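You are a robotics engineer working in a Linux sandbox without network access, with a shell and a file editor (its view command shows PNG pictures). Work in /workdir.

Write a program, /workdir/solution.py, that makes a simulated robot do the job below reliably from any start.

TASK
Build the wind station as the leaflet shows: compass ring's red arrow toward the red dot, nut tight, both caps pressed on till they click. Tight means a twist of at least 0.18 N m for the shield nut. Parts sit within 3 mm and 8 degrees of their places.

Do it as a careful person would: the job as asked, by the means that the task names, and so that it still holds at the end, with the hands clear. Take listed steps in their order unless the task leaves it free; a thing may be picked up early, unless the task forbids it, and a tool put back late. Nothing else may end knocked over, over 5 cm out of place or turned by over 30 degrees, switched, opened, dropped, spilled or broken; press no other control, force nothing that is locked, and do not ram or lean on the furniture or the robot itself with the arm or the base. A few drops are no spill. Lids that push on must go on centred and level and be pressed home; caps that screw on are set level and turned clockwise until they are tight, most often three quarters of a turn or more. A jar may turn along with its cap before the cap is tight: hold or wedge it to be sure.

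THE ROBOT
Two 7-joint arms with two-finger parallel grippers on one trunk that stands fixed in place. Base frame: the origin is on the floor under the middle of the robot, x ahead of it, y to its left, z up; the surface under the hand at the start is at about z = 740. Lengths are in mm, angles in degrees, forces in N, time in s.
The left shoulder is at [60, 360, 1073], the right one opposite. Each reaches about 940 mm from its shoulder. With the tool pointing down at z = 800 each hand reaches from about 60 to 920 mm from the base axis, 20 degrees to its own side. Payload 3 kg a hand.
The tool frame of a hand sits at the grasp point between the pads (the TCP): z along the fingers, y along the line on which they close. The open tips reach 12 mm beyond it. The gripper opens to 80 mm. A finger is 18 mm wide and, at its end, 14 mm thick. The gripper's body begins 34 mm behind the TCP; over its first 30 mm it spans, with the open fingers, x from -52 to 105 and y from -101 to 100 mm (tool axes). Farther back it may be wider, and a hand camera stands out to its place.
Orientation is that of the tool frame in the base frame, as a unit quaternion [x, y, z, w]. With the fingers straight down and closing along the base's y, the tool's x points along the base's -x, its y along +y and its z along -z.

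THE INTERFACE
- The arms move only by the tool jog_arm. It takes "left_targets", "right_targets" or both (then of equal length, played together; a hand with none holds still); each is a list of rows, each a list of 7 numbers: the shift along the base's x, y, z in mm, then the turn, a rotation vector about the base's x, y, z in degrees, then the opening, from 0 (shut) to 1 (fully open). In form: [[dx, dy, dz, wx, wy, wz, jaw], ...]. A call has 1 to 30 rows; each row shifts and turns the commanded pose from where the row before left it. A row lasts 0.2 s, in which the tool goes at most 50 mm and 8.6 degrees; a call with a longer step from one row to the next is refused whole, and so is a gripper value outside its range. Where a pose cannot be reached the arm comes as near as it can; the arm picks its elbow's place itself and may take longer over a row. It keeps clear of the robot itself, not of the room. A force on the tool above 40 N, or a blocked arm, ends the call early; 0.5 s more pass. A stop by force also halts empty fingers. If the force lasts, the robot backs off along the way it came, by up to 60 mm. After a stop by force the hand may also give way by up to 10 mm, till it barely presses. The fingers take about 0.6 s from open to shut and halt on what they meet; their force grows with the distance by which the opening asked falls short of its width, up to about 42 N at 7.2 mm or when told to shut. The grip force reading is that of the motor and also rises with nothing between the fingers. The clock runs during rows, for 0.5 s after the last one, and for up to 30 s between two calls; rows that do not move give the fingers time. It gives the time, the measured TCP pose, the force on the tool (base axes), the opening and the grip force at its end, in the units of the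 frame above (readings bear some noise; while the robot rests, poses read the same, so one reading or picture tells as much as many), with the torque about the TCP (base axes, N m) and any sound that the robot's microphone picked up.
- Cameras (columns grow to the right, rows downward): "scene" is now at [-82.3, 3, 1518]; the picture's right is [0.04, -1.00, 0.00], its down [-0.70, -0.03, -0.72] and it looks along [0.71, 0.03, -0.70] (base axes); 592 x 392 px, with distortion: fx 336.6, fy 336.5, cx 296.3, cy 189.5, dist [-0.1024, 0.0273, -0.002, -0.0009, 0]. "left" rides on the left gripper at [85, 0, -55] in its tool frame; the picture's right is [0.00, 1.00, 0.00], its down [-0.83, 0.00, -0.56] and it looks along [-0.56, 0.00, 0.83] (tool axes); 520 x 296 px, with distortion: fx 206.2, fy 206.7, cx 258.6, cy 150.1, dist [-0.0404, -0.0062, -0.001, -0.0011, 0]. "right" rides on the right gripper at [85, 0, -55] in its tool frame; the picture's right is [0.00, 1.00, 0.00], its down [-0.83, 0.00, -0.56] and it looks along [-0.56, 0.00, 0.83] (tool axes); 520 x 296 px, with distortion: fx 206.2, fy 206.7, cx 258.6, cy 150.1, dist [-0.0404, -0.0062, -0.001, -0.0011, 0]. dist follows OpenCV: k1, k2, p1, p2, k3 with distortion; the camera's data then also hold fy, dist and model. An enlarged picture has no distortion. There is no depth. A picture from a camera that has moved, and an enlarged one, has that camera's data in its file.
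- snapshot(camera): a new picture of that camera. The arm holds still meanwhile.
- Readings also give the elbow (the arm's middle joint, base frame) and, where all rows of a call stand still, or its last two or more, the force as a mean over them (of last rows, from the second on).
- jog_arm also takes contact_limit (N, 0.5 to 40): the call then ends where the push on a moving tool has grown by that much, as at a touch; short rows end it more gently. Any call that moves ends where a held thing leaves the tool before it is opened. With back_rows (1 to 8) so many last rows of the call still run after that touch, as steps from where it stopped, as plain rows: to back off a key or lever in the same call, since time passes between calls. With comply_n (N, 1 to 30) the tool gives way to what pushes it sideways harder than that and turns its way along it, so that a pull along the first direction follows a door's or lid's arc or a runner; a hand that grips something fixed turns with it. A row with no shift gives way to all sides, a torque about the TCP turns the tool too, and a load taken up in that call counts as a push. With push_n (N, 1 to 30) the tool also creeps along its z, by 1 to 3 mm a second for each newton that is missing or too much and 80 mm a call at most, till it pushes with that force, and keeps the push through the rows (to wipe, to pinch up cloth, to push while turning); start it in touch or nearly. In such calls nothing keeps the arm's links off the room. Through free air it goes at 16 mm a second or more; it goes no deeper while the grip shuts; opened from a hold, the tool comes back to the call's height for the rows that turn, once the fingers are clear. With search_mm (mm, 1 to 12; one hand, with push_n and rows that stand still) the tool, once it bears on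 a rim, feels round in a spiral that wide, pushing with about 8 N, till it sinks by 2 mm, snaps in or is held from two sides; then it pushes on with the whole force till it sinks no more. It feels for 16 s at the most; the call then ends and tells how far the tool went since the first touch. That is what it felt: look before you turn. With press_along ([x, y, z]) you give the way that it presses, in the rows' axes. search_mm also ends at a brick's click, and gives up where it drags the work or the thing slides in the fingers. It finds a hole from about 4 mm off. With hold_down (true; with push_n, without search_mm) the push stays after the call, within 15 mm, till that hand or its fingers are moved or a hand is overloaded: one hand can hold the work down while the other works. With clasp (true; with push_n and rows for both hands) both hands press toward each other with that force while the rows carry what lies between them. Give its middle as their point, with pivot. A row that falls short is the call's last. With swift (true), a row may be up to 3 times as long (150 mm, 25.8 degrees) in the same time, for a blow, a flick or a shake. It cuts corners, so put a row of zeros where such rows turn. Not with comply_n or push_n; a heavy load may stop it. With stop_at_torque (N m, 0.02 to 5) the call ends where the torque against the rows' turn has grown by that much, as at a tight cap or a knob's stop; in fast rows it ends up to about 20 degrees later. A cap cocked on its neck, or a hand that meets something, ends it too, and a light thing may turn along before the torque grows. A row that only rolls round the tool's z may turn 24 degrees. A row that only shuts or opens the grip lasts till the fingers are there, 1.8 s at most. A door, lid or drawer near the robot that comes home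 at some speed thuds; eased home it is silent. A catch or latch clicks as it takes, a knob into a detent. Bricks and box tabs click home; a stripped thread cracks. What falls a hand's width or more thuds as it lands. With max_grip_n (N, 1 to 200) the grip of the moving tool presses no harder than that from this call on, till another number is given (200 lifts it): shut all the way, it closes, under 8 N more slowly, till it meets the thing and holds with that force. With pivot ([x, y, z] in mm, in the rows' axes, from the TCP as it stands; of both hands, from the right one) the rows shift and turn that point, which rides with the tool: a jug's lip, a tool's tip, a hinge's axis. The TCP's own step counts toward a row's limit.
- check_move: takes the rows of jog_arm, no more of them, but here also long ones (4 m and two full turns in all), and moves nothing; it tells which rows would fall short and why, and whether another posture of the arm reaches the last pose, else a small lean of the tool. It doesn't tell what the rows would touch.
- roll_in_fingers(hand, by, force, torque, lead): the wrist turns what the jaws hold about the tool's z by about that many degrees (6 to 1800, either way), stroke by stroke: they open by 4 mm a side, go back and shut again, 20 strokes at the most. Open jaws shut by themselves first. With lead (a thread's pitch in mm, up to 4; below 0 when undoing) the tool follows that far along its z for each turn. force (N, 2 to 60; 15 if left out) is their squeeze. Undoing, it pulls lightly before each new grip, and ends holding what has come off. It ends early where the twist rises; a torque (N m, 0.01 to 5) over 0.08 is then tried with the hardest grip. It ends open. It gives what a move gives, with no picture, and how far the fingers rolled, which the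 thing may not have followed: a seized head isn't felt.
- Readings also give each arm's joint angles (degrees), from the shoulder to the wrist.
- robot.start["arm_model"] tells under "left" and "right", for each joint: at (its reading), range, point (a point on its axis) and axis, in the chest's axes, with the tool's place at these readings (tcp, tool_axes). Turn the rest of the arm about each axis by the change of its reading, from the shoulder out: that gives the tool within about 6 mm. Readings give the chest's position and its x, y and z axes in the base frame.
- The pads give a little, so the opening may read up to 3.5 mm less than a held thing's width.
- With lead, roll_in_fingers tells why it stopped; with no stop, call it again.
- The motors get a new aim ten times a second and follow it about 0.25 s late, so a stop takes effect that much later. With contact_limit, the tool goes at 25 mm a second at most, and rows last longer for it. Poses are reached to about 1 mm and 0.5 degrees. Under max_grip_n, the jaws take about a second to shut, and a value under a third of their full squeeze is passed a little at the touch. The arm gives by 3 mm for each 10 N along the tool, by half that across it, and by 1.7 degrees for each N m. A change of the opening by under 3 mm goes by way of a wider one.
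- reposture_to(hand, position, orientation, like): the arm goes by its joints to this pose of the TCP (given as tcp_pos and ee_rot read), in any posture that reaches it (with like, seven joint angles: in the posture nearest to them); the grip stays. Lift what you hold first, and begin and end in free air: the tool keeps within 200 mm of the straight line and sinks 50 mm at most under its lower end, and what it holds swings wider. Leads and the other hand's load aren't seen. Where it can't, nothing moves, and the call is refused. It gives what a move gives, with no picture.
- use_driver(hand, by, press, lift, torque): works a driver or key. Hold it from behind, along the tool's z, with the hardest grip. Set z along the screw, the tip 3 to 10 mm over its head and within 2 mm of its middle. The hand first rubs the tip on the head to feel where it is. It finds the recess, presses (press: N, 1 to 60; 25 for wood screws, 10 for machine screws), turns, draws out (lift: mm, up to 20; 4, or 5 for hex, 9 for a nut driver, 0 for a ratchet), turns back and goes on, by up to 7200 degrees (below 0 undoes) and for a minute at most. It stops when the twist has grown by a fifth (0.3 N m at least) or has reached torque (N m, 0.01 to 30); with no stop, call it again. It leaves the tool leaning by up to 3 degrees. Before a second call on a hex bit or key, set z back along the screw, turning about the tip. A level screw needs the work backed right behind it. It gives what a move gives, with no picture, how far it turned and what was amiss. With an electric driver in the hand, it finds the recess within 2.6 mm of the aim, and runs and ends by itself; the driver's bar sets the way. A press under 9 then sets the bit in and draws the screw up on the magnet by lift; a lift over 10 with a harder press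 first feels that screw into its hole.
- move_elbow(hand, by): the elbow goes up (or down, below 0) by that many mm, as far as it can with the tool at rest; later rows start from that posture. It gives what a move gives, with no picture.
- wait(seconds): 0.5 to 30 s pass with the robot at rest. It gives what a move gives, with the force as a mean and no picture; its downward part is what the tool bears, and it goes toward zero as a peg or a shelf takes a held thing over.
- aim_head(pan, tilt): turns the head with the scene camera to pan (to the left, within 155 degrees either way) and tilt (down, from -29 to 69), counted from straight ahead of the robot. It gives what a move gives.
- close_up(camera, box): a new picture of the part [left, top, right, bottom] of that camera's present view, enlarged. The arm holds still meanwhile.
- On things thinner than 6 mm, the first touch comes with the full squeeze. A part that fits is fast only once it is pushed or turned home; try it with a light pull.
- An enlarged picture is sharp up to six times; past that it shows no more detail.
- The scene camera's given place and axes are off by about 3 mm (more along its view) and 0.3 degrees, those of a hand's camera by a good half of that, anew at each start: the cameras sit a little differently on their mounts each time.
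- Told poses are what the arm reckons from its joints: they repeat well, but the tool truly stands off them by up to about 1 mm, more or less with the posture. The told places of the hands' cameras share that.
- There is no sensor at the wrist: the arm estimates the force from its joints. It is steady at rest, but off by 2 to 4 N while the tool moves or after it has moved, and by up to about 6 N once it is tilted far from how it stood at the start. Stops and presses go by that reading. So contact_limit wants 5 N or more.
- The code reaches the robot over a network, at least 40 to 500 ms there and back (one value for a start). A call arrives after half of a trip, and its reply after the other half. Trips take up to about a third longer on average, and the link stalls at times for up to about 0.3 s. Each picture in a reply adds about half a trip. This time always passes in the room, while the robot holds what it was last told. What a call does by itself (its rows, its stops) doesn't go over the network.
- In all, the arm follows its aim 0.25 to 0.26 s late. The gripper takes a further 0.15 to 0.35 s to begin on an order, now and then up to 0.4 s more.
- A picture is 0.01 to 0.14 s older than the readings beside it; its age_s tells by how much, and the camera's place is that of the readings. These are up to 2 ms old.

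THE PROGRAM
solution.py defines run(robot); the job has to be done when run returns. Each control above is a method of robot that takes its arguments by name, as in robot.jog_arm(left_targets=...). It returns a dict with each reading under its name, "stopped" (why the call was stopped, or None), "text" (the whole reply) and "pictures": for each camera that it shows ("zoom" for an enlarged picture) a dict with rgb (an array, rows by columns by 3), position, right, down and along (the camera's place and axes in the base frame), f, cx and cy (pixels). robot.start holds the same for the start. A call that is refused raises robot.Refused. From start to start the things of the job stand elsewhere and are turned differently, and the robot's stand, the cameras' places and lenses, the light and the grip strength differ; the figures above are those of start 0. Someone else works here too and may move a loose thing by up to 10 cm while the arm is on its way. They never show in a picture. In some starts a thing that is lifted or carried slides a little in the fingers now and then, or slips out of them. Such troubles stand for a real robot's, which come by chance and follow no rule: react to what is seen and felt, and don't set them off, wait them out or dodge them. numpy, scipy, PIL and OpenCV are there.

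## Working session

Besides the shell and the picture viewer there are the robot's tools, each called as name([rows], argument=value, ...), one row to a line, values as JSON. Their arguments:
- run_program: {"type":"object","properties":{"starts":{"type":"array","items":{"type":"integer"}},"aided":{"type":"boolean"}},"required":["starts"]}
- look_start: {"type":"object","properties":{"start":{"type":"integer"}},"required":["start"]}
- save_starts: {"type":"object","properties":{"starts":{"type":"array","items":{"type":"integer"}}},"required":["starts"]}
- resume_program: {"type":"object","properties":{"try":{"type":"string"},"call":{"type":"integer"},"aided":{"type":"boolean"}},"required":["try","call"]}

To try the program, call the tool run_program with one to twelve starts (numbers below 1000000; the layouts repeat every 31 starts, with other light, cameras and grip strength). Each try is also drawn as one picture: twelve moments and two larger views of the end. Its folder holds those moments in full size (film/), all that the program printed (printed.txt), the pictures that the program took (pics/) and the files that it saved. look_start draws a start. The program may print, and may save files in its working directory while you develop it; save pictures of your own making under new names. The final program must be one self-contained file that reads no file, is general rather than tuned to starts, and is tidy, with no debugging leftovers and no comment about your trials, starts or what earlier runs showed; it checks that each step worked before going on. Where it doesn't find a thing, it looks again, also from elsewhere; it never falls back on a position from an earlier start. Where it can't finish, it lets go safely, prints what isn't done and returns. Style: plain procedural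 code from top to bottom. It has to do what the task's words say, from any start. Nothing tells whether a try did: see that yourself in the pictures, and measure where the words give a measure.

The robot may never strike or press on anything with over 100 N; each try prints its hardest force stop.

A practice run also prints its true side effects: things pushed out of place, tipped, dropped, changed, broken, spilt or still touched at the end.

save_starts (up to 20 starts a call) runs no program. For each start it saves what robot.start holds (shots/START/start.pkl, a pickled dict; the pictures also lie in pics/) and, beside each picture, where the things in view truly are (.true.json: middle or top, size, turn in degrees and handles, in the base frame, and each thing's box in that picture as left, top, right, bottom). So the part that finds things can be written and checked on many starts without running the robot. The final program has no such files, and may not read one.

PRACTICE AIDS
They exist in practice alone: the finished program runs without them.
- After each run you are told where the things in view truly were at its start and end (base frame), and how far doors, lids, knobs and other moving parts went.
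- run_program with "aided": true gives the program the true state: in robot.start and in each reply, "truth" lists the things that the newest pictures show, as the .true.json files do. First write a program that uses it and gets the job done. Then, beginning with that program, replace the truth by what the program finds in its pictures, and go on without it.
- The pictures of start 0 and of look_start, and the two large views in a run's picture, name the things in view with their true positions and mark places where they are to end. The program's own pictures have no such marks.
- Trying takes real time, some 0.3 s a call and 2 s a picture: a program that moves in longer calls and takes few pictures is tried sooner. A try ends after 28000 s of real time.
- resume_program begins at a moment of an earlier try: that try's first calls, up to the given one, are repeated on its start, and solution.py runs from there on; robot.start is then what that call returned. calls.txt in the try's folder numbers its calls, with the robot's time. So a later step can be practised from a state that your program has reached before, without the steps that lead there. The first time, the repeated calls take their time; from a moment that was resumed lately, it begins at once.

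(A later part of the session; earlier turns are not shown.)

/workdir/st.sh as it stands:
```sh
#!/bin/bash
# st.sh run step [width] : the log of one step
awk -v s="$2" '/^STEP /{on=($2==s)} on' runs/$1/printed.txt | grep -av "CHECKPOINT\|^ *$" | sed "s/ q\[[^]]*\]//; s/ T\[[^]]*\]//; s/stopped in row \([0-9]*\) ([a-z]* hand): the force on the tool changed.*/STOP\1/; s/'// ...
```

```bash
cd /workdir && cat src/b_models.py src/d_robot.py
```

```text
# ---------------------------------------------------------------- the kit

POST_X = 135.0
SOCKET_X, SOCKET_Z = 25.5, 17.9
PEG = 13.2
CUP_AXIS, NOSE_AXIS = shift(45.8, 0, 5.3) @ turn(x=-90), shift(z=5.5) @ turn(y=90)


def dish_shape(radius):
    return shape([lathe((radius, 0), (radius, 2), (0.69 * radius, 9)), lathe((9.5, 9), (9.5, 23))], [circle(3.2, 23)])


def nut_shape():
    return shape([lathe((8, 0), (8, 6)), lathe((14.7, 6), (14.7, 15), (14.0, 16))],
                 [circle(3.2, 16), circle(4, 0)])


def ring_shape():
    arrows = [np.array([[14, -8, 10], [28, 0, 10], [14, 8, 10]], float)]
    arrows += [carried(turn(z=angle), [[18, -3, 10], [27, 0, 10], [18, 3, 10]]) for angle in (90, 180, 270)]
    return shape([lathe((29, 0), (29, 10))], [square(11.25, 10), square(12, 0)] + arrows)


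def bearing_shape():
    return shape([lathe((10.5, 0), (11, 0.6), (11, 6.4), (10.5, 7))],
                 [circle(radius, z) for radius in (9, 6.1) for z in (0, 7)] + [circle(4.2, 7), circle(5, 0)])


def cap_shape():
    return shape([lathe((10.5, 0), (10.5, 11.9), (7, 14.3), (3, 15.7))], [circle(5, 0)])


def hub_shape(arms):
    solids, marks = [lathe((9.35, 0), (9.35, 23.9))], [circle(4.15, 23.9), circle(5, 0)]
    for angle in np.arange(arms) * 360 / arms:
        solids += [carried(turn(z=angle), block(SOCKET_X - 8.35, SOCKET_X + 8.35, 8.35, 0, SOCKET_Z)),
                   carried(turn(z=angle), block(0, SOCKET_X, 5, 0.2, 13.7))]
        marks.append(carried(turn(z=angle), square(4.35, SOCKET_Z, SOCKET_X)))
    return shape(solids, marks)


def arm_shape(solids, marks=()):
    """A part that plugs into a hub: a square head over a peg, and whatever reaches out from it along x."""
    return shape([block(-6.4, 6.4, 6.4, 0, 11), block(-4, 4, 4, -PEG, 0)] + solids, marks)


def scoop_shape():
    return arm_shape([block(0, 28, 2.45, 3, 8), carried(CUP_AXIS, lathe((20.85, 3.15), (8.8, -16.2), (0.5, -18.5)))])


def pointer_shape():
    return arm_shape([carried(NOSE_AXIS, lathe((3, 6.4), (3, 24))),
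                      carried(NOSE_AXIS, lathe((5.8, 24), (5.8, 32.2), (0.5, 48.5)))])


def tail_shape():
    fin = ((6.4, 2.9), (6.4, 10.5), (61.6, 0), (70.5, 44.4), (46.7, 44.4))
    return arm_shape([np.array([[x, y, z] for y in (-1.5, 1.5) for x, z in fin])])


def post_solids(x):
    """The post that stands at x on the beam; its pin comes last."""
    spindle = lathe((4, 66), (4, 105.8), (3, 108))
    solids = {-POST_X: [lathe((20.3, 24), (19.5, 34), (13, 65.5)), spindle],
              0: [lathe((14, 24), (14, 30)), lathe((3, 30), (3, 114.8), (2, 116))],
              POST_X: [lathe((20, 24), (20, 38)), block(-11, 11, 11, 38, 65), spindle]}
    return [solid + [x, 0, 0] for solid in solids[x]]


def beam_shape():
    posts = [solid for x in (-POST_X, 0, POST_X) for solid in post_solids(x)]
    return shape([block(-168.5, 168.5, 43, 0, 22.8)] + posts, [circle(5, 24) + [POST_X, -37, 0]])


@functools.lru_cache
def finger_shape(opening):
    """Both fingers in the tool frame."""
    arc = np.radians([0, 22.5, 45, 67.5, 90])
    profile = [(8.75, -5.35)] + list(zip(4.45 + 4.3 * np.cos(arc), 7.7 + 4.3 * np.sin(arc)))
    halves = [[(x, y, z) for x, z in profile for y in layer] for layer in ((0, 9.2), (9.2, 14.1))]
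    halves.append([(8.75, 8, -5.35), (8.75, 14.6, -5.35), (10, 17.5, -22.9), (10, 25.5, -22.9)])
    return shape([np.array([[flip * x, side * (opening / 2 + y), z] for x, y, z in half for flip in (1, -1)])
                  for half in halves for side in (1, -1)])


def hand_shape():
    """The gripper's body, its camera and the wrist in the tool frame."""
    body = np.vstack([oblong(-15, 15, 92, -34), oblong(-20, 20, 101, -42), oblong(-32, 32, 101, -100)])
    stalk = np.array([[x, y, z] for y in (-16, 16) for x, z in ((78, -62), (78, -82), (30, -88), (30, -100))], float)
    return shape([body, stalk, block(76, 110, 16, -82, -47), block(-52, -27, 17, -82, -43),
                  block(-50, 50, 50, -250, -100)])


HAND = hand_shape()
TABLE_TOP = shape([block(TABLE_FRONT, 1300, 800, -100, 0)]), shift(z=TABLE)
WORKSPACE = shape([block(TABLE_FRONT + 8, 1150, 610, 0, 30)]), shift(z=TABLE)
MODELS = {
    "beam": beam_shape(), "shield plate": dish_shape(31), "shield roof": dish_shape(36), "shield nut": nut_shape(),
    "compass ring": ring_shape(), "bearing": bearing_shape(), "cap": cap_shape(), "rotor hub": hub_shape(3),
    "vane hub": hub_shape(2), "scoop": scoop_shape(), "pointer": pointer_shape(), "tail": tail_shape(),
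    "scoop rack": shape([block(-110, 110, 22, 0, 30)]), "vane rack": shape([block(-55, 55, 22, 0, 30)]),
    "tray": shape([block(-100, 100, 25, 0, 10)]),
}

# ---------------------------------------------------------------- moving

SIDE = {"left": 1, "right": -1}
OTHER = {"left": "right", "right": "left"}
FULL_GAP = 80.0
CAMERA_AT = (85.0, 0.0, -55.0)
HIGH = TABLE + 190
ELBOW_UP = [0, 10, 0, 125, 0, 50, -120]


def connect(robot):
    """The record that all steps share: readings, commanded poses, camera data and the known things."""
    job = {"robot": robot, "now": dict(robot.start), "beam": None, "mounted": [], "things": [], "load": None,
           "lifted": None, "offered": None, "spent": [], "clicked": False, "homes": {}, "aim": {}, "gap": {},
           "shoulder": {}, "stretch": {}, "lens": {}, "mount": {}, "bias": {}, "fix": {}}
    for camera, picture in robot.start["pictures"].items():
        job["lens"][camera] = {"f": picture["f"], "centre": np.array([picture["cx"], picture["cy"]]),
                               "size": np.array(picture["rgb"].shape[1::-1]), "k": picture.get("dist", (0, 0))[:2]}
        job["fix"][camera] = np.eye(4)
        job["mount"][camera] = camera_pose(picture)
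    for hand in SIDE:
        joints = np.array(robot.start["arm_model"][hand]["point"]) + robot.start["chest position"]
        job["shoulder"][hand] = joints[0]
        job["stretch"][hand] = length(joints[3] - joints[0]) + length(joints[4] - joints[3])
        job["aim"][hand] = tool_pose(job, hand)
        job["gap"][hand] = FULL_GAP
        job["bias"][hand] = shift(*carried(tool_pose(job, hand), CAMERA_AT) - job["mount"][hand][:3, 3])
        job["mount"][hand] = inverse(tool_pose(job, hand)) @ job["bias"][hand] @ job["mount"][hand]
    return job


def call(job, control, **arguments):
    reply = getattr(job["robot"], control)(**arguments)
    job["now"].update(reply)
    job["clicked"] |= any(sound in str(reply.get("heard")) for sound in ("snap", "click"))
    return reply


def tool_pose(job, hand):
    pose = shift(*job["now"][hand + "_tcp_pos"])
    pose[:3, :3] = Rotation.from_quat(job["now"][hand + "_ee_rot"]).as_matrix()
    return pose


def leaning(point, azimuth, lean):
    """The tool at the point, its fingers tipped from straight down toward the azimuth, its camera on top."""
    return shift(*point) @ turn(z=azimuth) @ turn(y=-lean) @ turn(x=180)


def outward(job, hand, point):
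    return bearing_of(point - job["shoulder"][hand])


def spare_reach(job, hand, pose):
    """By how much the arm could stretch farther than the tool pose needs."""
    shoulder = carried(inverse(pose), job["shoulder"][hand])
    return job["stretch"][hand] - np.hypot(length(shoulder[:2]) - 88, shoulder[2] + 207)


def attitude(job, hand, pose):
    """How the tool is tipped from straight down (about x and y) and how far the wrist is swung from outward."""
    axis = np.array([pose[1, 2], -pose[0, 2]])
    tip = axis * (180 - tilt_of(pose)) / max(length(axis), 1e-9)
    swing = (yaw_of(turn(*-tip) @ pose) - outward(job, hand, pose[:3, 3])) * SIDE[hand]
    return np.r_[tip, 135 + wrapped(swing - 135)]


def ease(job, hand, pose):
    """The smaller of the arm's spare reach and the wrist's spare swing at the tool pose."""
    swing = attitude(job, hand, pose)[2]
    return min(spare_reach(job, hand, pose) - 5, swing + 20, 290 - swing)


def way_to(job, hand, start, goal, stride):
    """The poses, one for each row, on the straight way from start to goal."""
    first, last = attitude(job, hand, start), attitude(job, hand, goal)
    line = goal[:3, 3] - start[:3, 3]
    count = int(length(line) / stride) + 1
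    while True:
        poses = [start]
        for share in np.arange(1, count + 1) / count:
            point, (tip_x, tip_y, swing) = start[:3, 3] + share * line, first + share * (last - first)
            azimuth = outward(job, hand, point) + swing * SIDE[hand]
            poses.append(shift(*point) @ turn(tip_x, tip_y) @ turn(z=azimuth) @ turn(x=180))
        sharpest = max(length(step_between(before, after)[3:]) for before, after in zip(poses, poses[1:]))
        if sharpest < 8.3:
            return poses[1:]
        count = int(count * sharpest / 8.3) + 1


def play(job, hand, poses, gaps=None, **options):
    """Runs through the poses, one a row. Gives the last reply; where the tool ends elsewhere, that is the new aim."""
    rows = []
    for pose, gap in zip(poses, gaps or [job["gap"][hand]] * len(poses)):
        step = step_between(job["aim"][hand], pose)
        count = int(max(length(step[:3]) / 49, length(step[3:]) / 8.5)) + 1
        step = (step / count).round(1)
        job["aim"][hand], job["gap"][hand] = nudged(job["aim"][hand], count * step), gap
        rows += [step.tolist() + [float(np.clip(gap / FULL_GAP, 0, 1))]] * count
    for begin in range(0, len(rows), 30):
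        reply = call(job, "jog_arm", **{hand + "_targets": rows[begin:begin + 30]}, **options)
        if reply["stopped"]:
            break
    error = step_between(job["aim"][hand], tool_pose(job, hand))
    if reply["stopped"] or length(error[:3]) > 2 or length(error[3:]) > 1:
        job["aim"][hand] = tool_pose(job, hand)
    return reply


def way_through(job, hand, goals, stride):
    """The poses from the present aim through the goals, with a rest at each corner."""
    poses = [job["aim"][hand]]
    for goal in goals:
        if length(step_between(poses[-1], goal)) > 0.15:
            poses += way_to(job, hand, poses[-1], goal, stride) + [goal]
    return poses


def feel(job, hand, *goals, stride=40.0, gap=None, **options):
    """Sets the fingers' gap, then moves through the goals. Gives the reason if it was stopped on the way."""
    poses = way_through(job, hand, goals, stride)
    if gap in (None, job["gap"][hand]):
        poses, gap = poses[1:], job["gap"][hand]
    return play(job, hand, poses, [gap] * len(poses), **options)["stopped"] if poses else None


def move(job, hand, *goals, **options):
    stopped = feel(job, hand, *goals, **options)
    if stopped:
        raise Mishap(f"a move of the {hand} hand was {stopped}")


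def set_gap(job, hand, gap, **options):
    play(job, hand, [job["aim"][hand]], [gap], **options)


def press(job, hand, force, **options):
    play(job, hand, [job["aim"][hand]] * 5, push_n=force, press_along=[0, 0, -1], **options)
    job["aim"][hand] = tool_pose(job, hand)


def settle(job, hand, goal, within):
    """Makes up for what the joints' friction keeps the tool from the goal."""
    for _ in range(3):
        error = step_between(tool_pose(job, hand), goal)
        if length(error[:2]) < within and abs(error[2]) < 0.9:
            break
        move(job, hand, nudged(job["aim"][hand], error * [0.8, 0.8, 0.8, 0.5, 0.5, 0.5]))


def elbow_strayed(job, hand, by):
    return np.abs(np.subtract(job["now"][hand + "_joint angles"], ELBOW_UP))[[0, 2, 4]].max() > by


def park(job, hand):
    """Takes the hand out of the way, and brings its elbow back up if it has strayed."""
    rest = leaning([480, 500 * SIDE[hand], HIGH + 50], 70 * SIDE[hand], 0)
    if length(step_between(job["aim"][hand], rest)) > 5:
        move(job, hand, at_level(job["aim"][hand], HIGH), rest, stride=48)
        if elbow_strayed(job, hand, 45):
            call(job, "reposture_to", hand=hand, position=rest[:3, 3].tolist(), like=ELBOW_UP,
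                 orientation=Rotation.from_matrix(rest[:3, :3]).as_quat().tolist())
            job["aim"][hand] = tool_pose(job, hand)


# ---------------------------------------------------------------- looking

def close_up(job, camera, points, margin):
    """A close-up that shows the points with a margin round them."""
    lens = job["lens"][camera]
    pose = job["mount"][camera] if camera == "scene" else tool_pose(job, camera) @ job["mount"][camera]
    local = carried(inverse(pose @ job["fix"][camera]), points)
    depth = np.maximum(local[:, 2:], 30)
    flat = np.vstack([local[:, :2] - margin, local[:, :2] + margin]) / np.vstack([depth, depth])
    bend = np.minimum((flat ** 2).sum(1, keepdims=True), 2)
    pixels = lens["centre"] + lens["f"] * flat * (1 + lens["k"][0] * bend + lens["k"][1] * bend ** 2)
    low, high = np.clip(pixels.min(0), 0, lens["size"]), np.clip(pixels.max(0), 0, lens["size"])
    half = lens["size"] / 2 * np.clip(((high - low) / lens["size"]).max(), 1 / 6, 0.9)
    middle = np.clip((low + high) / 2, half, lens["size"] - half)
    box = np.r_[middle - half, middle + half].round(1).clip(0, np.tile(lens["size"], 2))
    picture = call(job, "close_up", camera=camera, box=box.tolist())["pictures"]["zoom"]
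    if camera == "scene":
        return as_view(picture, camera_pose(picture) @ job["fix"][camera])
    tool = job["bias"][camera] @ camera_pose(picture) @ inverse(job["mount"][camera])
    fingers = finger_shape(job["now"][camera + "_width"]), tool
    return dict(as_view(picture, tool @ job["mount"][camera] @ job["fix"][camera], [fingers]), tool=tool)


def in_tool_frame(view):
    back = inverse(view["tool"])
    return dict(view, pose=back @ view["pose"], screens=[(model, back @ pose) for model, pose in view["screens"]])


def calibrate(job, hand):
    """Finds how the hand's camera sits on its mount from its picture of the open fingers."""
    for x, y in ((640, 480), (720, 520), (700, 420)):
        move(job, hand, leaning([x, y * SIDE[hand], HIGH], 10 * SIDE[hand], 40), gap=FULL_GAP, stride=48)
        fingers = finger_shape(job["now"][hand + "_width"])
        view = in_tool_frame(close_up(job, hand, carried(tool_pose(job, hand), [[0, -55, 3], [0, 55, 3]]), 6))
        pose, support = search(fingers, [shift(x) for x in np.arange(-7.5, 8, 1.5)], dict(view, screens=[]), 7,
                               (4, 4, 4, 0.1, 0.02, 0.1), (1, 2), 6)
        if support > 0.5:
            job["fix"][hand] = inverse(job["mount"][hand]) @ inverse(pose) @ view["pose"]
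            return
    raise Mishap(f"the {hand} camera does not show the fingers clearly")
```

```bash
cd /workdir && grep -nE "^STEP|rotor hub" runs/036_start43/printed.txt | sed -n '/STEP 19/,$p' | cut -c1-170 | head -30; ./st.sh 036_start43 22 150 | tail -14; ls runs/036_start43/pics | tail -40 | tr '\n' ' '; for r in runs/036_start* runs/034_start*; do echo $r $(./st.sh $(basename $r) 24 150 | grep "rotor hub" | grep FIT | sed 's/.*| y\([-0-9.]*\) .*,\([-0-9.]*\)\] .*/\1(\2)/' | tr '\n' ' ') "|" $(./st.sh $(basename $r) 25 150 | grep "vane hub" | grep FIT | sed 's/.*| y\([-0-9.]*\) .*,\([-0-9.]*\)\] .*/\1(\2)/' | tr '\n' ' '); done
```

```text
578:STEP 19 mount ['left', 'scoop', 3]
583:   FIT 126 rotor hub 0.62 [831.28 104.80 811.10 | y-129.2 p0.0 r0.0] d=[2.4, 2.4, 0.0, 0.0, 0.0, -1.0] none
591:   FIT 128 rotor hub 0.55 [829.19 103.05 811.10 | y-130.0 p0.0 r0.0] d=[-2.1, -1.8, 0.0, 0.0, 0.0, -0.7] none
613:   FIT 134 rotor hub 0.66 [829.26 102.79 811.10 | y-130.1 p0.0 r0.0] d=[0.1, -0.3, 0.0, 0.0, 0.0, -0.1] none
616:STEP 20 mount ['right', 'tail']
648:STEP 21 mount ['right', 'pointer']
686:STEP 22 return_rack ['left', 'scoop rack']
697:STEP 23 return_rack ['right', 'vane rack']
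700:STEP 24 align_hub ['left', 'scoop', 0, 120]
715:   FIT 162 rotor hub 0.71 [829.68 102.73 811.31 | y80.6 p0.0 r0.0] d=[-0.4, -0.2, 0.0, 0.0, 0.0, 0.2] none
727:   FIT 167 rotor hub 0.58 [831.71 101.70 811.31 | y30.3 p0.0 r0.0] d=[2.0, -1.0, 0.0, 0.0, 0.0, 0.5] none
730:STEP 25 align_hub ['right', 'pointer', 180, 360]
744:STEP 26 let_go []
STEP 22 return_rack [left,scoop rack]
964.7 r [479.5,-498.9,979.7] F[0.1,-0.3,0.9] w80.1 g0  
967.9 l [598.9,124.1,852.4] F[-1.0,1.7,-1.0] w79.6 g0  
FIT 157 scoop rack 0.94 [682.43 165.56 740.00 | y26.4 p0.0 r0.0] d=[-0.0,0.1,0.0,0.0,0.0,-0.1] none
970.1 l [598.5,124.1,817.5] F[-1.4,0.7,-0.7] w50.7 g0  
972.3 l [599.0,124.4,782.8] F[-1.5,0.8,-1.2] w50.7 g0 {cl9} 
978.3 l [802.0,225.5,782.2] F[-1.2,0.3,-0.5] w38.7 g0  
980.7 l [802.4,225.6,852.6] F[-1.6,2.1,0.0] w49.7 g0  
FIT 158 scoop rack 0.94 [885.43 266.69 740.00 | y26.5 p0.0 r0.0] d=[-0.6,-0.2,0.0,0.0,0.0,0.0] none
982.2 l wai [802.4,225.7,852.7] F[-1.5,2.2,0.0] w49.7 g0 {seconds: 0.5} 
564_zoom.json 564_zoom.png 569_zoom.json 569_zoom.png 570_zoom.json 570_zoom.png 574_zoom.json 574_zoom.png 579_zoom.json 579_zoom.png 588_zoom.json 588_zoom.png 589_zoom.json 589_zoom.png 590_zoom.json 590_zoom.png 591_zoom.json 591_zoom.png 592_zoom.json 592_zoom.png 593_zoom.json 593_zoom.png 595_zoom.json 595_zoom.png 597_zoom.json 597_zoom.png 600_zoom.json 600_zoom.png 601_zoom.json 601_zoom.png 604_zoom.json 604_zoom.png 605_zoom.json 605_zoom.png 612_zoom.json 612_zoom.png 619_zoom.json 619_zoom.png 624_zoom.json 624_zoom.png runs/036_start43 80.6(0.2) 30.3(0.5) | 83.8(-6.0) 89.2(-0.6)
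runs/036_start44 149.9(-0.0) | 90.1(0.2)
runs/036_start45 147.6(-1.6) | 86.7(-2.5)
runs/036_start46 28.6(-1.3) | 89.1(-0.8)
runs/036_start47 146.4(-3.6) 146.5(-3.5) 145.9(-4.0) 146.4(-3.5) 145.9(-4.0) 146.5(-3.4) -93.0(0.0) | 89.3(-0.6)
runs/036_start48 -91.2(-1.0) | 89.2(-0.7)
runs/036_start49 -91.4(-1.2) | 88.6(-1.2)
runs/036_start50 -91.4(-1.3) | 89.1(-0.8)
runs/036_start51 151.0(1.1) | 88.5(-1.3)
runs/036_start52 29.3(-0.3) | 88.4(-1.2)
runs/036_start53 150.0(0.3) | 88.8(-0.9)
runs/036_start54 -91.0(-0.8) | 89.2(-0.6)
runs/034_start186 -91.4(-1.3) | 88.9(-0.9)
runs/034_start187 -90.7(-0.4) | 88.8(-1.0)
runs/034_start188 147.7(-2.3) | 88.9(-1.0)
runs/034_start189 149.1(-0.6) | 88.1(-1.7)
runs/034_start190 28.9(-1.1) | 89.3(-0.7)
runs/034_start191 148.4(-1.2) | 84.4(-5.2) 84.2(-5.5) 84.5(-5.1) 89.1(-0.6)
runs/034_start192 148.3(-1.6) | 89.1(-0.8)
runs/034_start193 30.1(0.1) | 88.8(-1.2)
runs/034_start194 148.4(-2.0) | 89.4(-1.0)
runs/034_start195 149.3(-0.4) | 88.5(-1.3)
runs/034_start196 146.8(-3.0) 148.9(-0.9) | 86.9(-2.9)
runs/034_start197 148.7(-1.3) | 88.5(-1.5)
```

```bash
cd /workdir && cat src/e_survey.py
```

```text
# ---------------------------------------------------------------- finding things with the head camera

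# Ranges of log(red / green), log(blue / green) and log(brightness), each relative to the table top.
COLOURS = {
    "white": ((0.04, 0.36), (0.0, 0.3), (0.3, 9)),
    "black": ((-0.04, 0.36), (-0.04, 0.32), (-9, -0.65)),
    "dark": ((0.06, 0.45), (-0.1, 0.45), (-9, 0.1)),
    "steel": ((0.06, 0.45), (-0.1, 0.45), (-9, 9)),
    "blue": ((-9, -0.14), (0.38, 9), (-9, 9)),
    "navy": ((-0.2, 0.3), (0.33, 9), (-0.9, 0.2)),
    "green": ((-9, -0.2), (-9, -0.05), (-0.9, 9)),
    "orange": ((0.66, 9), (-9, -0.12), (-9, 9)),
    "red": ((0.75, 9), (-0.25, 9), (-9, 9)),
    "wood": ((0.31, 0.64), (-0.44, -0.07), (-0.9, 9)),
    "gold": ((0.2, 0.68), (-9, -0.45), (-9, 9)),
}
# For each kind: its colours and the turn after which it looks the same again (0 for a round thing).
LOOKS = {
    "shield plate": (("white",), 0), "shield roof": (("green",), 0), "shield nut": (("black",), 0),
    "compass ring": (("white",), 360), "bearing": (("navy",), 0), "cap": (("red",), 0),
    "rotor hub": (("black",), 120), "vane hub": (("blue",), 180), "scoop": (("orange",), 360),
    "pointer": (("blue", "gold"), 360), "tail": (("blue",), 360),
    "scoop rack": (("wood",), 180), "vane rack": (("wood",), 180), "tray": (("wood",), 180),
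}
KIT = {"shield plate": 3, "shield roof": 1, "shield nut": 1, "compass ring": 1, "bearing": 2, "cap": 2,
       "rotor hub": 1, "vane hub": 1, "scoop": 3, "pointer": 1, "tail": 1}
HUB = {"scoop": "rotor hub", "pointer": "vane hub", "tail": "vane hub"}
HOLDER = {"bearing": "tray", "cap": "tray", "scoop": "scoop rack", "pointer": "vane rack", "tail": "vane rack"}


def balanced(view):
    """The view's colours relative to that of the green table top."""
    rgb = view["rgb"] + 8
    cloth = rgb[rgb[..., 1] > 1.04 * rgb[..., [0, 2]].max(2)]
    return rgb / np.median(cloth if len(cloth) > 5000 else rgb.reshape(-1, 3), axis=0)


def tinted(view, colours):
    red, green, blue = np.log(cv2.GaussianBlur(colours, (0, 0), 1)).transpose(2, 0, 1)
    return dict(view, tint=np.dstack([red - green, blue - green, (red + green + blue) / 3]))


def joined(tiles, f=1400.0):
    """One view made of several close-ups from the same place."""
    spans = [(np.array([[0, 0], tile["rgb"].shape[1::-1]]) - tile["centre"]) * f / tile["f"] for tile in tiles]
    low, high = np.min(spans, axis=(0, 1)), np.max(spans, axis=(0, 1))
    size = tuple(int(extent) for extent in high - low)
    total, weights = np.zeros(size[::-1] + (3,), np.float32), np.full(size[::-1] + (1,), 1e-6, np.float32)
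    for tile in tiles:
        rgb, zoom = balanced(tile), f / tile["f"]
        warp = np.c_[np.eye(2) * zoom, -tile["centre"] * zoom - low]
        weight = np.outer(np.hanning(rgb.shape[0]), np.hanning(rgb.shape[1])).astype(np.float32)
        weight = cv2.warpAffine(weight, warp, size)[..., None]
        total += weight * cv2.warpAffine(rgb, warp, size, flags=cv2.INTER_CUBIC, borderMode=cv2.BORDER_REPLICATE)
        weights += weight
    colours = np.maximum((total + 1e-6) / weights, 0.02)
    return tinted(as_view({"rgb": 90 * colours, "f": f, "cx": -low[0], "cy": -low[1]}, tiles[0]["pose"]), colours)


def colour_mask(view, colours):
    masks = [((view["tint"] > low) & (view["tint"] < high)).all(2)
             for low, high in (np.transpose(COLOURS[colour]) for colour in colours)]
    return cv2.morphologyEx(np.any(masks, axis=0).astype(np.uint8), cv2.MORPH_CLOSE, np.ones((5, 5), np.uint8))


def silhouette(view, solids, pose):
    """The area that the solids cover in the view, cut to its box, and that box's upper left corner."""
    shapes = [project(view, carried(pose, solid)) for solid in solids]
    corner = np.floor(np.vstack(shapes).min(0)).astype(int)
    area = np.zeros(np.ceil(np.vstack(shapes).max(0) - corner + 1).astype(int)[::-1], np.uint8)
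    for pixels in shapes:
        cv2.fillConvexPoly(area, cv2.convexHull((pixels - corner).round().astype(np.int32)), 1)
    return area, corner


def coverage(view, mask, solids, pose):
    """The share of the solids' picture that the mask covers."""
    area, corner = silhouette(view, solids, pose)
    pixels = np.argwhere(area)[:, ::-1] + corner
    column, row = pixels[in_frame(view, pixels, 0)].T
    return mask[row, column].sum() / len(pixels)


def lay_over(view, blob, corner, model, pose):
    """Slides the model over the table till it covers the most of the blob. Gives how alike they are, and the pose."""
    area, origin = silhouette(view, model["solids"], pose)
    padded = np.pad(blob, [(extent, extent) for extent in area.shape])
    overlaps = cv2.matchTemplate(padded, area, cv2.TM_CCORR)
    shared = overlaps.max()
    way = np.argwhere(overlaps > 0.98 * shared).mean(0)[::-1] + corner - area.shape[::-1] - origin
    middle = carried(pose, model["middle"])
    moved = shift(*on_level(view, project(view, middle) + way, middle[2]) - middle) @ pose
    return shared / (area.sum() + blob.sum() - shared), moved


def sightings(view, kind, rests, taken):
    """The fits of a kind to the free blobs of its colour as (score, pose). rests: the ways that it may lie."""
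    model, (colours, period) = MODELS[kind], LOOKS[kind]
    mask = colour_mask(view, colours) & (1 - taken)
    count, labels, boxes, middles = cv2.connectedComponentsWithStats(cv2.dilate(mask, np.ones((11, 11), np.uint8)))
    found = []
    for label in range(1, count):
        left, top, wide, high, _ = boxes[label]
        box = np.s_[top:top + high, left:left + wide]
        blob = mask[box] * (labels[box] == label)
        if blob.sum() < 60 or max(wide, high) > 12 * model["radius"]:
            continue
        for rest in rests:
            middle = carried(rest, model["middle"])
            place = shift(*on_level(view, middles[label], middle[2])[:2])
            yaws = np.arange(0, max(period if tilt_of(rest) % 180 < 1 else 360, 1), min(350 // model["radius"], 10))
            laid = [lay_over(view, blob, (left, top), model, place @ turn(z=yaw) @ shift(*-middle[:2]) @ rest)
                    for yaw in yaws]
            best = max(alike for alike, _ in laid)
            if best > 0.15:
                poses = [pose for alike, pose in laid if alike > 0.8 * best]
                pose, support = search(model, poses, view, 7, (9, 9, 0, 0, 0, 9 * (len(yaws) > 1)))
                found.append((support * np.sqrt(coverage(view, mask, model["solids"], pose)), pose))
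    return found


def find_beam(view):
    """The beam's pose, from its orange post at one end and its red dot at the other."""
    spots = []
    for colour, height, least in (("orange", 42, 500), ("red", 24, 20)):
        _, _, boxes, middles = cv2.connectedComponentsWithStats(colour_mask(view, [colour]))
        spots.append([on_level(view, middle, TABLE + height)[:2]
                      for box, middle in zip(boxes[1:], middles[1:]) if box[4] > least])
    fits = [(None, 0.0)]
    for post in spots[0]:
        for dot in spots[1]:
            if abs(length(dot - post) - np.hypot(2 * POST_X, 37)) < 10:
                pose = shift(*post, TABLE) @ turn(z=bearing_of(dot - post) + bearing_of([2 * POST_X, 37]))
                fits.append(search(MODELS["beam"], [pose @ shift(POST_X)], view, 8, (9, 9, 0, 0, 0, 3)))
    return max(fits, key=lambda fit: fit[1])


def stored_rest(kind):
    """How a kind lies when it has not been touched."""
    if kind not in HOLDER:
        return shift(z=TABLE)
    return shift(z=TABLE + 10) if HOLDER[kind] == "tray" else shift(z=TABLE + 30.3) @ turn(y=2.7)


def covered(view, bodies):
    """The mask of what the bodies cover in the view."""
    mask = np.zeros(view["rgb"].shape[:2], np.uint8)
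    for model, pose in bodies:
        for solid in model["solids"]:
            pixels = project(view, carried(pose, solid)).clip(-9999, 9999)
            cv2.fillConvexPoly(mask, cv2.convexHull(pixels.round().astype(np.int32)), 1)
    return mask


def take_stock(view, wanted, known):
    """The best sightings of the wanted kinds (a list with repeats) that hide neither each other nor known bodies."""
    taken, things, wanted, before = covered(view, known) | 1 - covered(view, [WORKSPACE]), [], list(wanted), -1
    while len(things) > before:
        before = len(things)
        seen = [(score, kind, pose) for kind in sorted(set(wanted))
                for score, pose in sightings(view, kind, [stored_rest(kind)], taken)]
        for score, kind, pose in sorted(seen, key=lambda entry: -entry[0]):
            if score > 0.2 and kind in wanted and coverage(view, taken, MODELS[kind]["solids"], pose) < 0.5:
                things.append({"kind": kind, "pose": pose, "doubted": False})
                wanted.remove(kind)
                taken |= covered(view, [(MODELS[kind], pose)])
    return things
```

```bash
cd /workdir && cat src/f_handle.py
```

```text
# ---------------------------------------------------------------- what is where

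def without(things, *but):
    return [thing for thing in things if not any(thing is other for other in but)]


def of_kind(things, *kinds):
    return [thing for thing in things if thing["kind"] in kinds]


def station(job):
    return [job["beam"]] + job["mounted"]


def as_bodies(things, change=np.eye(4)):
    return [(MODELS[thing["kind"]], change @ thing["pose"]) for thing in things]


def obstacles(job, *but):
    return as_bodies(without(station(job) + job["things"], *but))


def hand_bodies(pose, gap):
    return [(HAND, pose), (finger_shape(round(gap)), pose)]


def opening_for(width):
    return min(width + 14, FULL_GAP)


def load_bodies(job, pose):
    return [(MODELS[job["load"]["kind"]], pose @ job["load"]["held"])] if job["load"] else []


def displace(things, change):
    for thing in things:
        thing["pose"] = change @ thing["pose"]


def travel(job, hand, goal, gap=None):
    """Takes the hand to the goal on the lowest way that keeps it and its load clear of all known things."""
    park(job, OTHER[hand])
    bodies, opening = obstacles(job), gap or job["now"][hand + "_width"]
    for again in (False, True):
        if again or elbow_strayed(job, hand, 125):
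            park(job, hand)
        for level in range(55 if job["load"] else 95, 216, 20):
            first, last = at_level(job["aim"][hand], TABLE + level), at_level(goal, TABLE + level)
            if all(clearance(hand_bodies(pose, opening) + load_bodies(job, pose), bodies) > 8
                   for pose in way_to(job, hand, first, last, 15)):
                break
        move(job, hand, first, last, goal, gap=gap)
        if length(step_between(job["aim"][hand], goal)) < 12:
            return
    raise Mishap(f"the {hand} arm falls short of where it should go")


def screens_near(job, spot, *but):
    """The known things that may hide something at the spot; a little lower, so as not to hide what lies on them."""
    return [(model, raised(pose, -1.2)) for model, pose in obstacles(job, *but)
            if length(pose[:3, 3] - spot) < model["radius"] + 110]


def look_at(job, hand, thing, span, spread, turns=(0,), heights=(0,)):
    """Fits a thing anew to a close-up from the hand. Gives its pose and the share of its edges that were found."""
    model = MODELS[thing["kind"]]
    points = carried(thing["pose"], model["corners"])
    view = close_up(job, hand, points, span + 2)
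    view["screens"] += load_bodies(job, view["tool"]) + screens_near(job, points.mean(0), thing)
    poses = [nudged(thing["pose"], [0, 0, height, 0, 0, angle]) for angle in turns for height in heights]
    return search(model, poses, view, span, spread, tries=5)


def follow(job, hand, things, *arguments):
    """Looks at the first of the things, and moves all of them as it has moved. Gives that change."""
    pose, support = look_at(job, hand, things[0], *arguments)
    if support < 0.33:
        raise Mishap(f"the {things[0]['kind']} is not where it was")
    change = pose @ inverse(things[0]["pose"])
    displace(things, change)
    return change


def measure_beam(job):
    """Fits the beam to two views of the right hand's camera. Gives the shift that this made."""
    beam, views = job["beam"]["pose"], []
    for post in (POST_X, 0):
        spot = carried(beam, [post, -75, 165])
        travel(job, "right", leaning(spot, outward(job, "right", spot), 35), FULL_GAP)
        views.append(close_up(job, "right", carried(beam, block(post - 40, post + 40, 45, 24, 70)), 12))
        views[-1]["screens"] += as_bodies(job["mounted"])
    pose, _ = search(MODELS["beam"], [beam], views[0], 18, (9, 9, 0, 0, 0, 1))
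    pose, support = refine(MODELS["beam"], pose, views, (3, 3, 1, 0, 0, 1), 2.0)
    if support < 0.33:
        raise Mishap("the hand's camera does not find the base")
    displace(station(job), pose @ inverse(beam))
    return shift(*(pose - beam)[:2, 3])


# ---------------------------------------------------------------- picking and placing

PINCH = np.array([-5.5, 0.0, 8.8])
ANY = range(0, 360, 15)
# The grips of each kind in order of choice: the point of it (x, z) that the fingertips pinch, its width there,
# the hand's leans in order of choice, and the turns about its axis at which it can be gripped.
BY_HEAD = [((-3, 5.8), 12.8, (21, 15, 27, 10, 32), [0])]
GRIPS = {
    "shield plate": [((0, 15.5), 19, (34, 40), ANY)], "shield roof": [((0, 15.5), 19, (28, 22, 36), ANY)],
    "shield nut": [((0, 9.5), 29.5, (30, 22, 38), ANY)],
    "compass ring": [((0, 5.8), 58, (35, 31), turns) for turns in ([210], [90, 150, 270], ANY)],
    "bearing": [((0, 4.8), 22, (22, 14, 28), ANY)], "cap": [((0, 6.5), 21, (18, 24, 12), ANY)],
    "rotor hub": [((-SOCKET_X - 3.5, 6.5), 16.7, (15, 8, 22), [60, 180, 300]),
                  ((-SOCKET_X - 3.5, 11), 16.7, (15, 8, 2, 22, 30), [60, 180, 300]), ((0, 21.6), 18.7, (20, 14), ANY)],
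    "vane hub": [((0, 15), 18.7, (20, 14, 28), [0, 180]), ((0, 21.6), 18.7, (20, 14), ANY)],
    "scoop": BY_HEAD, "pointer": BY_HEAD, "tail": BY_HEAD,
}


def grip_pose(point, angle, lean):
    """The tool in the frame of a part that it holds."""
    return turn(z=angle) @ leaning([point[0], 0, point[1]], 0, lean) @ shift(*-PINCH)


def seat_turns(kind):
    """The turns about its axis at which a kind may sit in its place."""
    return [0] if LOOKS[kind][1] == 360 else ANY


def around(job, part):
    """What is in the way of a hand at the part. Its own holder counts as lower: the fingers are meant to come near."""
    return [(model, raised(pose, -7 * (model is MODELS.get(HOLDER.get(part["kind"])))))
            for model, pose in obstacles(job, part)]


def merit(job, hand, pose, gap, bodies):
    """How good a tool pose is to come down on, up to 8; below zero where it is out of reach or touches something."""
    margin = min(ease(job, hand, pose), ease(job, hand, raised(pose, 60)), 8)
    for height in (0, 15, 30):
        if margin > 0:
            margin = clearance(hand_bodies(raised(pose, height), gap), bodies, margin)
    return margin * (1 - abs(attitude(job, hand, pose)[2] - 5) / 1000)


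def grip_plans(job, hand, part, seat):
    """For each grip and lean, the best turns at which to take the part and to put it on its seat."""
    bodies, standing = around(job, part), upright(part["pose"])
    for point, width, leans, turns in GRIPS[part["kind"]]:
        pairs = [(angle, (angle + step) % 360) for angle in turns for step in seat_turns(part["kind"])]
        for lean in leans:
            picks = {angle: merit(job, hand, standing @ grip_pose(point, angle, lean), opening_for(width), bodies)
                     for angle in turns}
            places = {end: 3 * merit(job, hand, raised(seat, 4) @ grip_pose(point, end, lean), width + 8, bodies)
                      for end in {end for _, end in pairs}}
            angle, end = max(pairs, key=lambda pair: sorted([picks[pair[0]], places[pair[1]]]))
            yield {"merit": min(picks[angle], places[end]), "hand": hand, "part": part, "width": width,
                   "grip": grip_pose(point, angle, lean), "seat": seat @ turn(z=end - angle), "at seat": places[end]}


def choose_grip(job, hands, parts, seat):
    """The first plan that leaves ample room, or else the best one."""
    best = {"merit": -np.inf}
    for plan in (plan for hand in hands for part in parts for plan in grip_plans(job, hand, part, seat)):
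        best = max(best, plan, key=lambda entry: entry["merit"])
        if best["merit"] > 5:
            break
    return best


def holds(job, load):
    return 0.93 * load["width"] - 3.5 < job["now"][load["hand"] + "_width"] < load["width"] + 2


def grasp(job, hand, part, goal, width, gap):
    """Brings the open fingers to the goal, shuts them on the part and makes it the load."""
    if not feel(job, hand, goal, gap=gap, stride=5, contact_limit=9):
        settle(job, hand, goal, 0.9)
    if length((tool_pose(job, hand) - goal)[:3, 3]) > 3:
        raise Mishap(f"the fingers do not get round the {part['kind']}")
    set_gap(job, hand, 0)
    load = dict(part, hand=hand, width=width, held=inverse(tool_pose(job, hand)) @ part["pose"])
    if not holds(job, load):
        raise Mishap(f"the fingers missed the {part['kind']}")
    job["load"], job["lifted"], job["things"] = load, part["kind"], without(job["things"], part)


def pick(job, hand, parts, seat):
    """Takes one of the parts, by choice with this hand. Gives the seat, turned to suit the grip."""
    swing = 8 if parts[0]["kind"] in HUB else LOOKS[parts[0]["kind"]][1] // 2
    for _ in range(3):
        plan = choose_grip(job, [hand, OTHER[hand]], parts, seat)
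        hand, part = plan["hand"], plan["part"]
        if plan["merit"] < 0.5:
            raise Mishap(f"no {part['kind']} lies where a hand can grip it")
        part["doubted"] = True
        travel(job, hand, raised(upright(part["pose"]) @ plan["grip"], 50), FULL_GAP)
        change = follow(job, hand, [part], 10, (5, 5, 0.3, 0, 0, 5 * (swing > 0)), range(-swing, swing + 1, 4))
        if abs(yaw_of(change)) < 10:
            break
    grasp(job, hand, part, upright(part["pose"]) @ plan["grip"], plan["width"], opening_for(plan["width"]))
    move(job, hand, raised(job["aim"][hand], 26), stride=7)
    return plan["seat"]


def check_load(job):
    """Finds from a close-up how the part sits between the fingers. Tells whether it has slid.

    It may be where it was, near there or anywhere; each of these has to fit clearly better than the one before.
    """
    load = job["load"]
    model, hand, held = MODELS[load["kind"]], load["hand"], load["held"]
    view = in_tool_frame(close_up(job, hand, carried(tool_pose(job, hand) @ held, model["corners"]), 7))
    rolls, loose = load["kind"] in ("compass ring", "rotor hub", "vane hub"), (3, 0.6, 3, 1, 6, 1)
    poses = [nudged(held, [0, 0, 0, 0, tip, 0]) @ turn(z=roll)
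             for tip in range(-36, 37, 6) for roll in range(-18 * rolls, 18 * rolls + 1, 6)]
    fits = [search(model, [held], view, 0.8, (0.6, 0.6, 0.4, 1, 0.7, 1)), search(model, [held], view, 0.8, loose),
            search(model, poses, view, 10, loose, (0, 2), 8)]
    choice = np.argmax([support - 0.05 * rank for rank, (_, support) in enumerate(fits)])
    if not holds(job, load) or fits[choice][1] < 0.4:
        raise Mishap(f"the {load['kind']} does not sit in the fingers as it should")
    load["held"] = fits[choice][0]
    return choice > 0


def best_seat(job, seat):
    """The seat turned to suit the way the load is held."""
    load, bodies = job["load"], obstacles(job)
    seats = [seat @ turn(z=angle) for angle in seat_turns(load["kind"])]
    merits = [merit(job, load["hand"], raised(option, 4) @ inverse(load["held"]), load["width"] + 8, bodies)
              for option in seats]
    if max(merits) < 0:
        raise Mishap(f"the {load['kind']} has slid too far in the fingers")
    return seats[np.argmax(merits)]


def find_pin(job, hand, seat):
    """Moves the station to where a close-up shows the pin of the seat. Gives that change."""
    beam = job["beam"]["pose"]
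    x = POST_X * round(carried(inverse(beam), seat[:3, 3])[0] / POST_X)
    view = close_up(job, hand, carried(beam, block(x - 12, x + 12, 12, 70, 108)), 10)
    view["screens"] += load_bodies(job, view["tool"])
    for part in job["mounted"]:
        to_axis = (beam @ shift(x) - part["pose"])[:2, 3]
        if length(to_axis) < 9:
            displace([part], shift(*to_axis))
    post = assembly([(shape(post_solids(x)), beam)] + as_bodies(job["mounted"]))
    pose, rough = search(post, [beam], view, 8, (5, 5, 0, 0, 0, 0))
    view["screens"] += as_bodies(job["mounted"], raised(pose, -1.2) @ inverse(beam))
    pose, fine = search(shape(post_solids(x)[-1:]), [pose], view, 2, (1, 1, 0, 0, 0, 0))
    if min(rough, fine) < 0.33:
        raise Mishap("the base is not where it was")
    displace(station(job), pose @ inverse(beam))
    return pose @ inverse(beam)


def line_up(job, seat, top, hub):
    """Carries the load to beside the top of its pin or socket. Gives the seat as the camera sees it from there."""
    hand = job["load"]["hand"]
    over = raised(seat @ inverse(job["load"]["held"]), top + 16)
    travel(job, hand, shift(*carried(turn(z=yaw_of(over)), [-20, -32, 12] if hub else [-48, 0, 0])) @ over)
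    if hub:
        return follow(job, hand, on_hub(job, hub), 3, (1, 1, 0, 0, 0, 5), range(-15, 16, 3)) @ seat
    return find_pin(job, hand, seat) @ seat


def hover(job, seat, top):
    """Holds the load upright over its pin or socket, however it sits in the fingers. Gives the seat, turned to suit."""
    for _ in range(3):
        move(job, job["load"]["hand"], raised(seat @ inverse(job["load"]["held"]), top + 13), stride=20)
        if not check_load(job):
            break
        seat = best_seat(job, seat)
    return seat


def lower(job, seat, entry):
    """Lets the load down onto its pin or into its socket, met at entry over the seat. Tells whether it got there."""
    hand, goal = job["load"]["hand"], seat @ inverse(job["load"]["held"])
    if feel(job, hand, raised(goal, entry + 2.5), stride=5, contact_limit=9):
        return False
    settle(job, hand, raised(goal, entry + 2.5), 0.45)
    for searches in range(4):
        aim, off = job["aim"][hand], (tool_pose(job, hand) - goal)[:3, 3]
        if off[2] < 1.5 or length(off[:2]) > 6:
            break
        slow = np.clip(off[2] - entry + 4, 0, off[2])
        depths = np.r_[np.arange(1.5, slow, 1.5), np.linspace(slow, off[2], int((off[2] - slow) / 4) + 2), off[2]]
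        stopped = play(job, hand, [raised(aim, -depth) for depth in depths], contact_limit=8)["stopped"]
        if stopped and searches < 2 and tool_pose(job, hand)[2, 3] > goal[2, 3] + 3:
            press(job, hand, 6, search_mm=3.5)
    off = (tool_pose(job, hand) - goal)[:3, 3]
    return off[2] < (6 if entry > 10 else 3) and length(off[:2]) < 6


def release(job):
    hand, width = job["load"]["hand"], job["load"]["width"]
    job["load"] = None
    move(job, hand, raised(job["aim"][hand], 22), gap=width + 9, stride=8)
    move(job, hand, raised(job["aim"][hand], 25), gap=FULL_GAP)


def lay_down(job, side):
    """Sets the load down as near to upright as the grip allows, by choice on that side of the table. Gives the spot."""
    load, bodies, options = job["load"], obstacles(job), []
    hand, held, model = load["hand"], load["held"], MODELS[load["kind"]]
    can_stand = load["kind"] not in HUB and tilt_of(held) > 70
    lean, roll = (min(180 - tilt_of(held), 48), -bearing_of(held[:3, 2])) if can_stand else (10, 0)
    spots = lattice(40, np.array([60, 0, 0]), np.array([0, 480, 0])) + [TABLE_FRONT + 140, 0, TABLE]
    for spot, aside in itertools.product(spots, (20, -20, 55)):
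        tool = leaning(spot, outward(job, hand, spot) + aside * SIDE[hand], lean) @ turn(z=roll)
        moving = hand_bodies(tool, opening_for(load["width"])) + load_bodies(job, tool)
        place = shift(*spot - np.r_[carried(tool @ held, model["middle"])[:2], lowest(moving)])
        if min(ease(job, hand, place @ tool), ease(job, hand, raised(place @ tool, 50))) > 5:
            room = clearance([(body, place @ pose) for body, pose in moving], bodies, 30)
            options += [(room - length(spot - spots.mean(0) - [0, 150 * side, 0]) / 20, place @ tool)] * bool(room > 4)
    if not options:
        raise Mishap(f"there is no room to set the {load['kind']} down")
    tool = max(options, key=lambda option: option[0])[1]
    travel(job, hand, raised(tool, 30))
    feel(job, hand, raised(tool, 0.8), stride=4, contact_limit=6)
    release(job)
    return carried(tool @ held, model["middle"])


def sits_on(kind, pose, seat):
    askew = abs(wrapped(yaw_of(pose) - yaw_of(seat))) * (LOOKS[kind][1] == 360)
    return -4 < pose[2, 3] - seat[2, 3] < 2.5 and tilt_of(pose) < 6 and askew < 20


def is_seated(job, hand, part):
    """Checks by a close-up, and by another from farther back if need be, that a part sits where it should."""
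    period = LOOKS[part["kind"]][1]
    for back in (0, 30):
        move(job, hand, job["aim"][hand] @ shift(-back, 0, -back))
        pose, support = look_at(job, hand, part, 3, (1, 1, 3, 1, 1, 5 * (period > 0)),
                                range(-12, 13, 4) if period else (0,), (-2, 0, 2, 5, 9))
        if support > 0.4 and sits_on(part["kind"], pose, part["pose"]):
            return True
    return False


def take_as_mounted(job, part):
    job["mounted"].append(part)
    job.update(lifted=None, offered=None, spent=[])
```

```bash
cd /workdir && cat off.py | head -60; ls runs/036_start43 | head -60 | tr '\n' ' '; cat e0.py; sed -n 1,60p src/y_debug.py | head -80
```

```text
from vw import *
import time
for f in 'd_robot e_survey f_handle g_build h_stray i_run'.split(): exec(open('src/%s.py'%f).read())
def ck(run,tag):
    return pickle.load(open(f'runs/{run}/ck_{tag}.pkl','rb'))
calls.txt ck_01.pkl ck_02.pkl ck_03.pkl ck_04.pkl ck_05.pkl ck_06.pkl ck_07.pkl ck_08.pkl ck_09.pkl ck_10.pkl ck_11.pkl ck_12.pkl ck_13.pkl ck_14.pkl ck_15.pkl ck_16.pkl ck_17.pkl ck_18.pkl ck_19.pkl ck_20.pkl ck_21.pkl ck_22.pkl ck_23.pkl ck_24.pkl ck_25.pkl ck_26.pkl ck_end.pkl ck_t1.pkl f001.jpg f002.jpg f003.jpg f004.jpg f005.jpg f009.jpg f010.jpg f011.jpg f012.jpg f013.jpg f014.jpg f015.jpg f016.jpg f017.jpg f018.jpg f019.jpg f020.jpg f021.jpg f022.jpg f023.jpg f024.jpg f025.jpg f026.jpg f027.jpg f028.jpg f029.jpg f030.jpg f031.jpg f032.jpg f033.jpg f034.jpg 


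# ---------------------------------------------------------------- development only
import pickle, time, base64, zlib
from PIL import Image
DBG = {"n": 0, "depth": 0, "quiet": False, "job": None, "views": [], "calls": 0}


def P(pose):
    r = Rotation.from_matrix(pose[:3, :3]).as_euler("ZYX", degrees=True)
    return "[%.2f %.2f %.2f | y%.1f p%.1f r%.1f]" % (*pose[:3, 3], *r)


def name_of(model):
    return next((k for k, m in MODELS.items() if m is model), "other")


def overlay(model, pose, view, support, guess):
    im = np.ascontiguousarray(view["rgb"].clip(0, 255).astype(np.uint8))
    DBG["n"] += 1
    DBG["views"].append({"n": DBG["n"], "rgb": im.copy(), "pose": view["pose"], "f": view["f"], "centre": view["centre"],
                         "fit": pose, "guess": guess, "kind": name_of(model), "tool": view.get("tool"),
                         "screens": [(name_of(m), m["high"], p) for m, p in view["screens"]]})
    for u, v in outline(view, visible_edges(model, pose, view))[1].round().astype(int):
        im[v, u] = (255, 0, 255); im[v, u + 1] = (255, 255, 0)
    cv2.putText(im, "%d %s %.2f" % (DBG["n"], name_of(model), support), (3, im.shape[0] - 6), 0, 0.5, (255, 255, 0), 1, cv2.LINE_AA)
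    Image.fromarray(im).save("f%03d.jpg" % DBG["n"], quality=88)
    print("   FIT %d %s %.2f %s d=%s" % (DBG["n"], name_of(model), support, P(pose), step_between(guess, pose).round(1).tolist()), DBG.get("creep"))


def watched(inner, first):
    def outer(model, poses, view, *a, **k):
        DBG["depth"] += 1
        try:
            fit = inner(model, poses, view, *a, **k)
        finally:
            DBG["depth"] -= 1
        for v in view if isinstance(view, list) else [view]:
            if DBG["depth"] == 0 and "tint" not in v:
                overlay(model, fit[0], v, fit[1], first(poses))
        return fit
    return outer


search = watched(search, lambda poses: poses[len(poses) // 2])
refine = watched(refine, lambda pose: pose)
plain_call, plain_stock = call, take_stock


def call(job, control, **arguments):
    DBG["job"] = job
    before = dict(job["now"])
    reply = plain_call(job, control, **arguments)
    if control == "close_up":
        h = arguments["camera"]
        if h != "scene":
            DBG["creep"] = (np.array(job["now"][h + "_tcp_pos"]) - before[h + "_tcp_pos"]).round(1).tolist() if h + "_tcp_pos" in reply else "none"
        if reply.get("truth"):
            DBG.setdefault("truth", []).append((job["now"]["clock"], DBG["n"] + 1, reply["truth"]))
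        return reply
```

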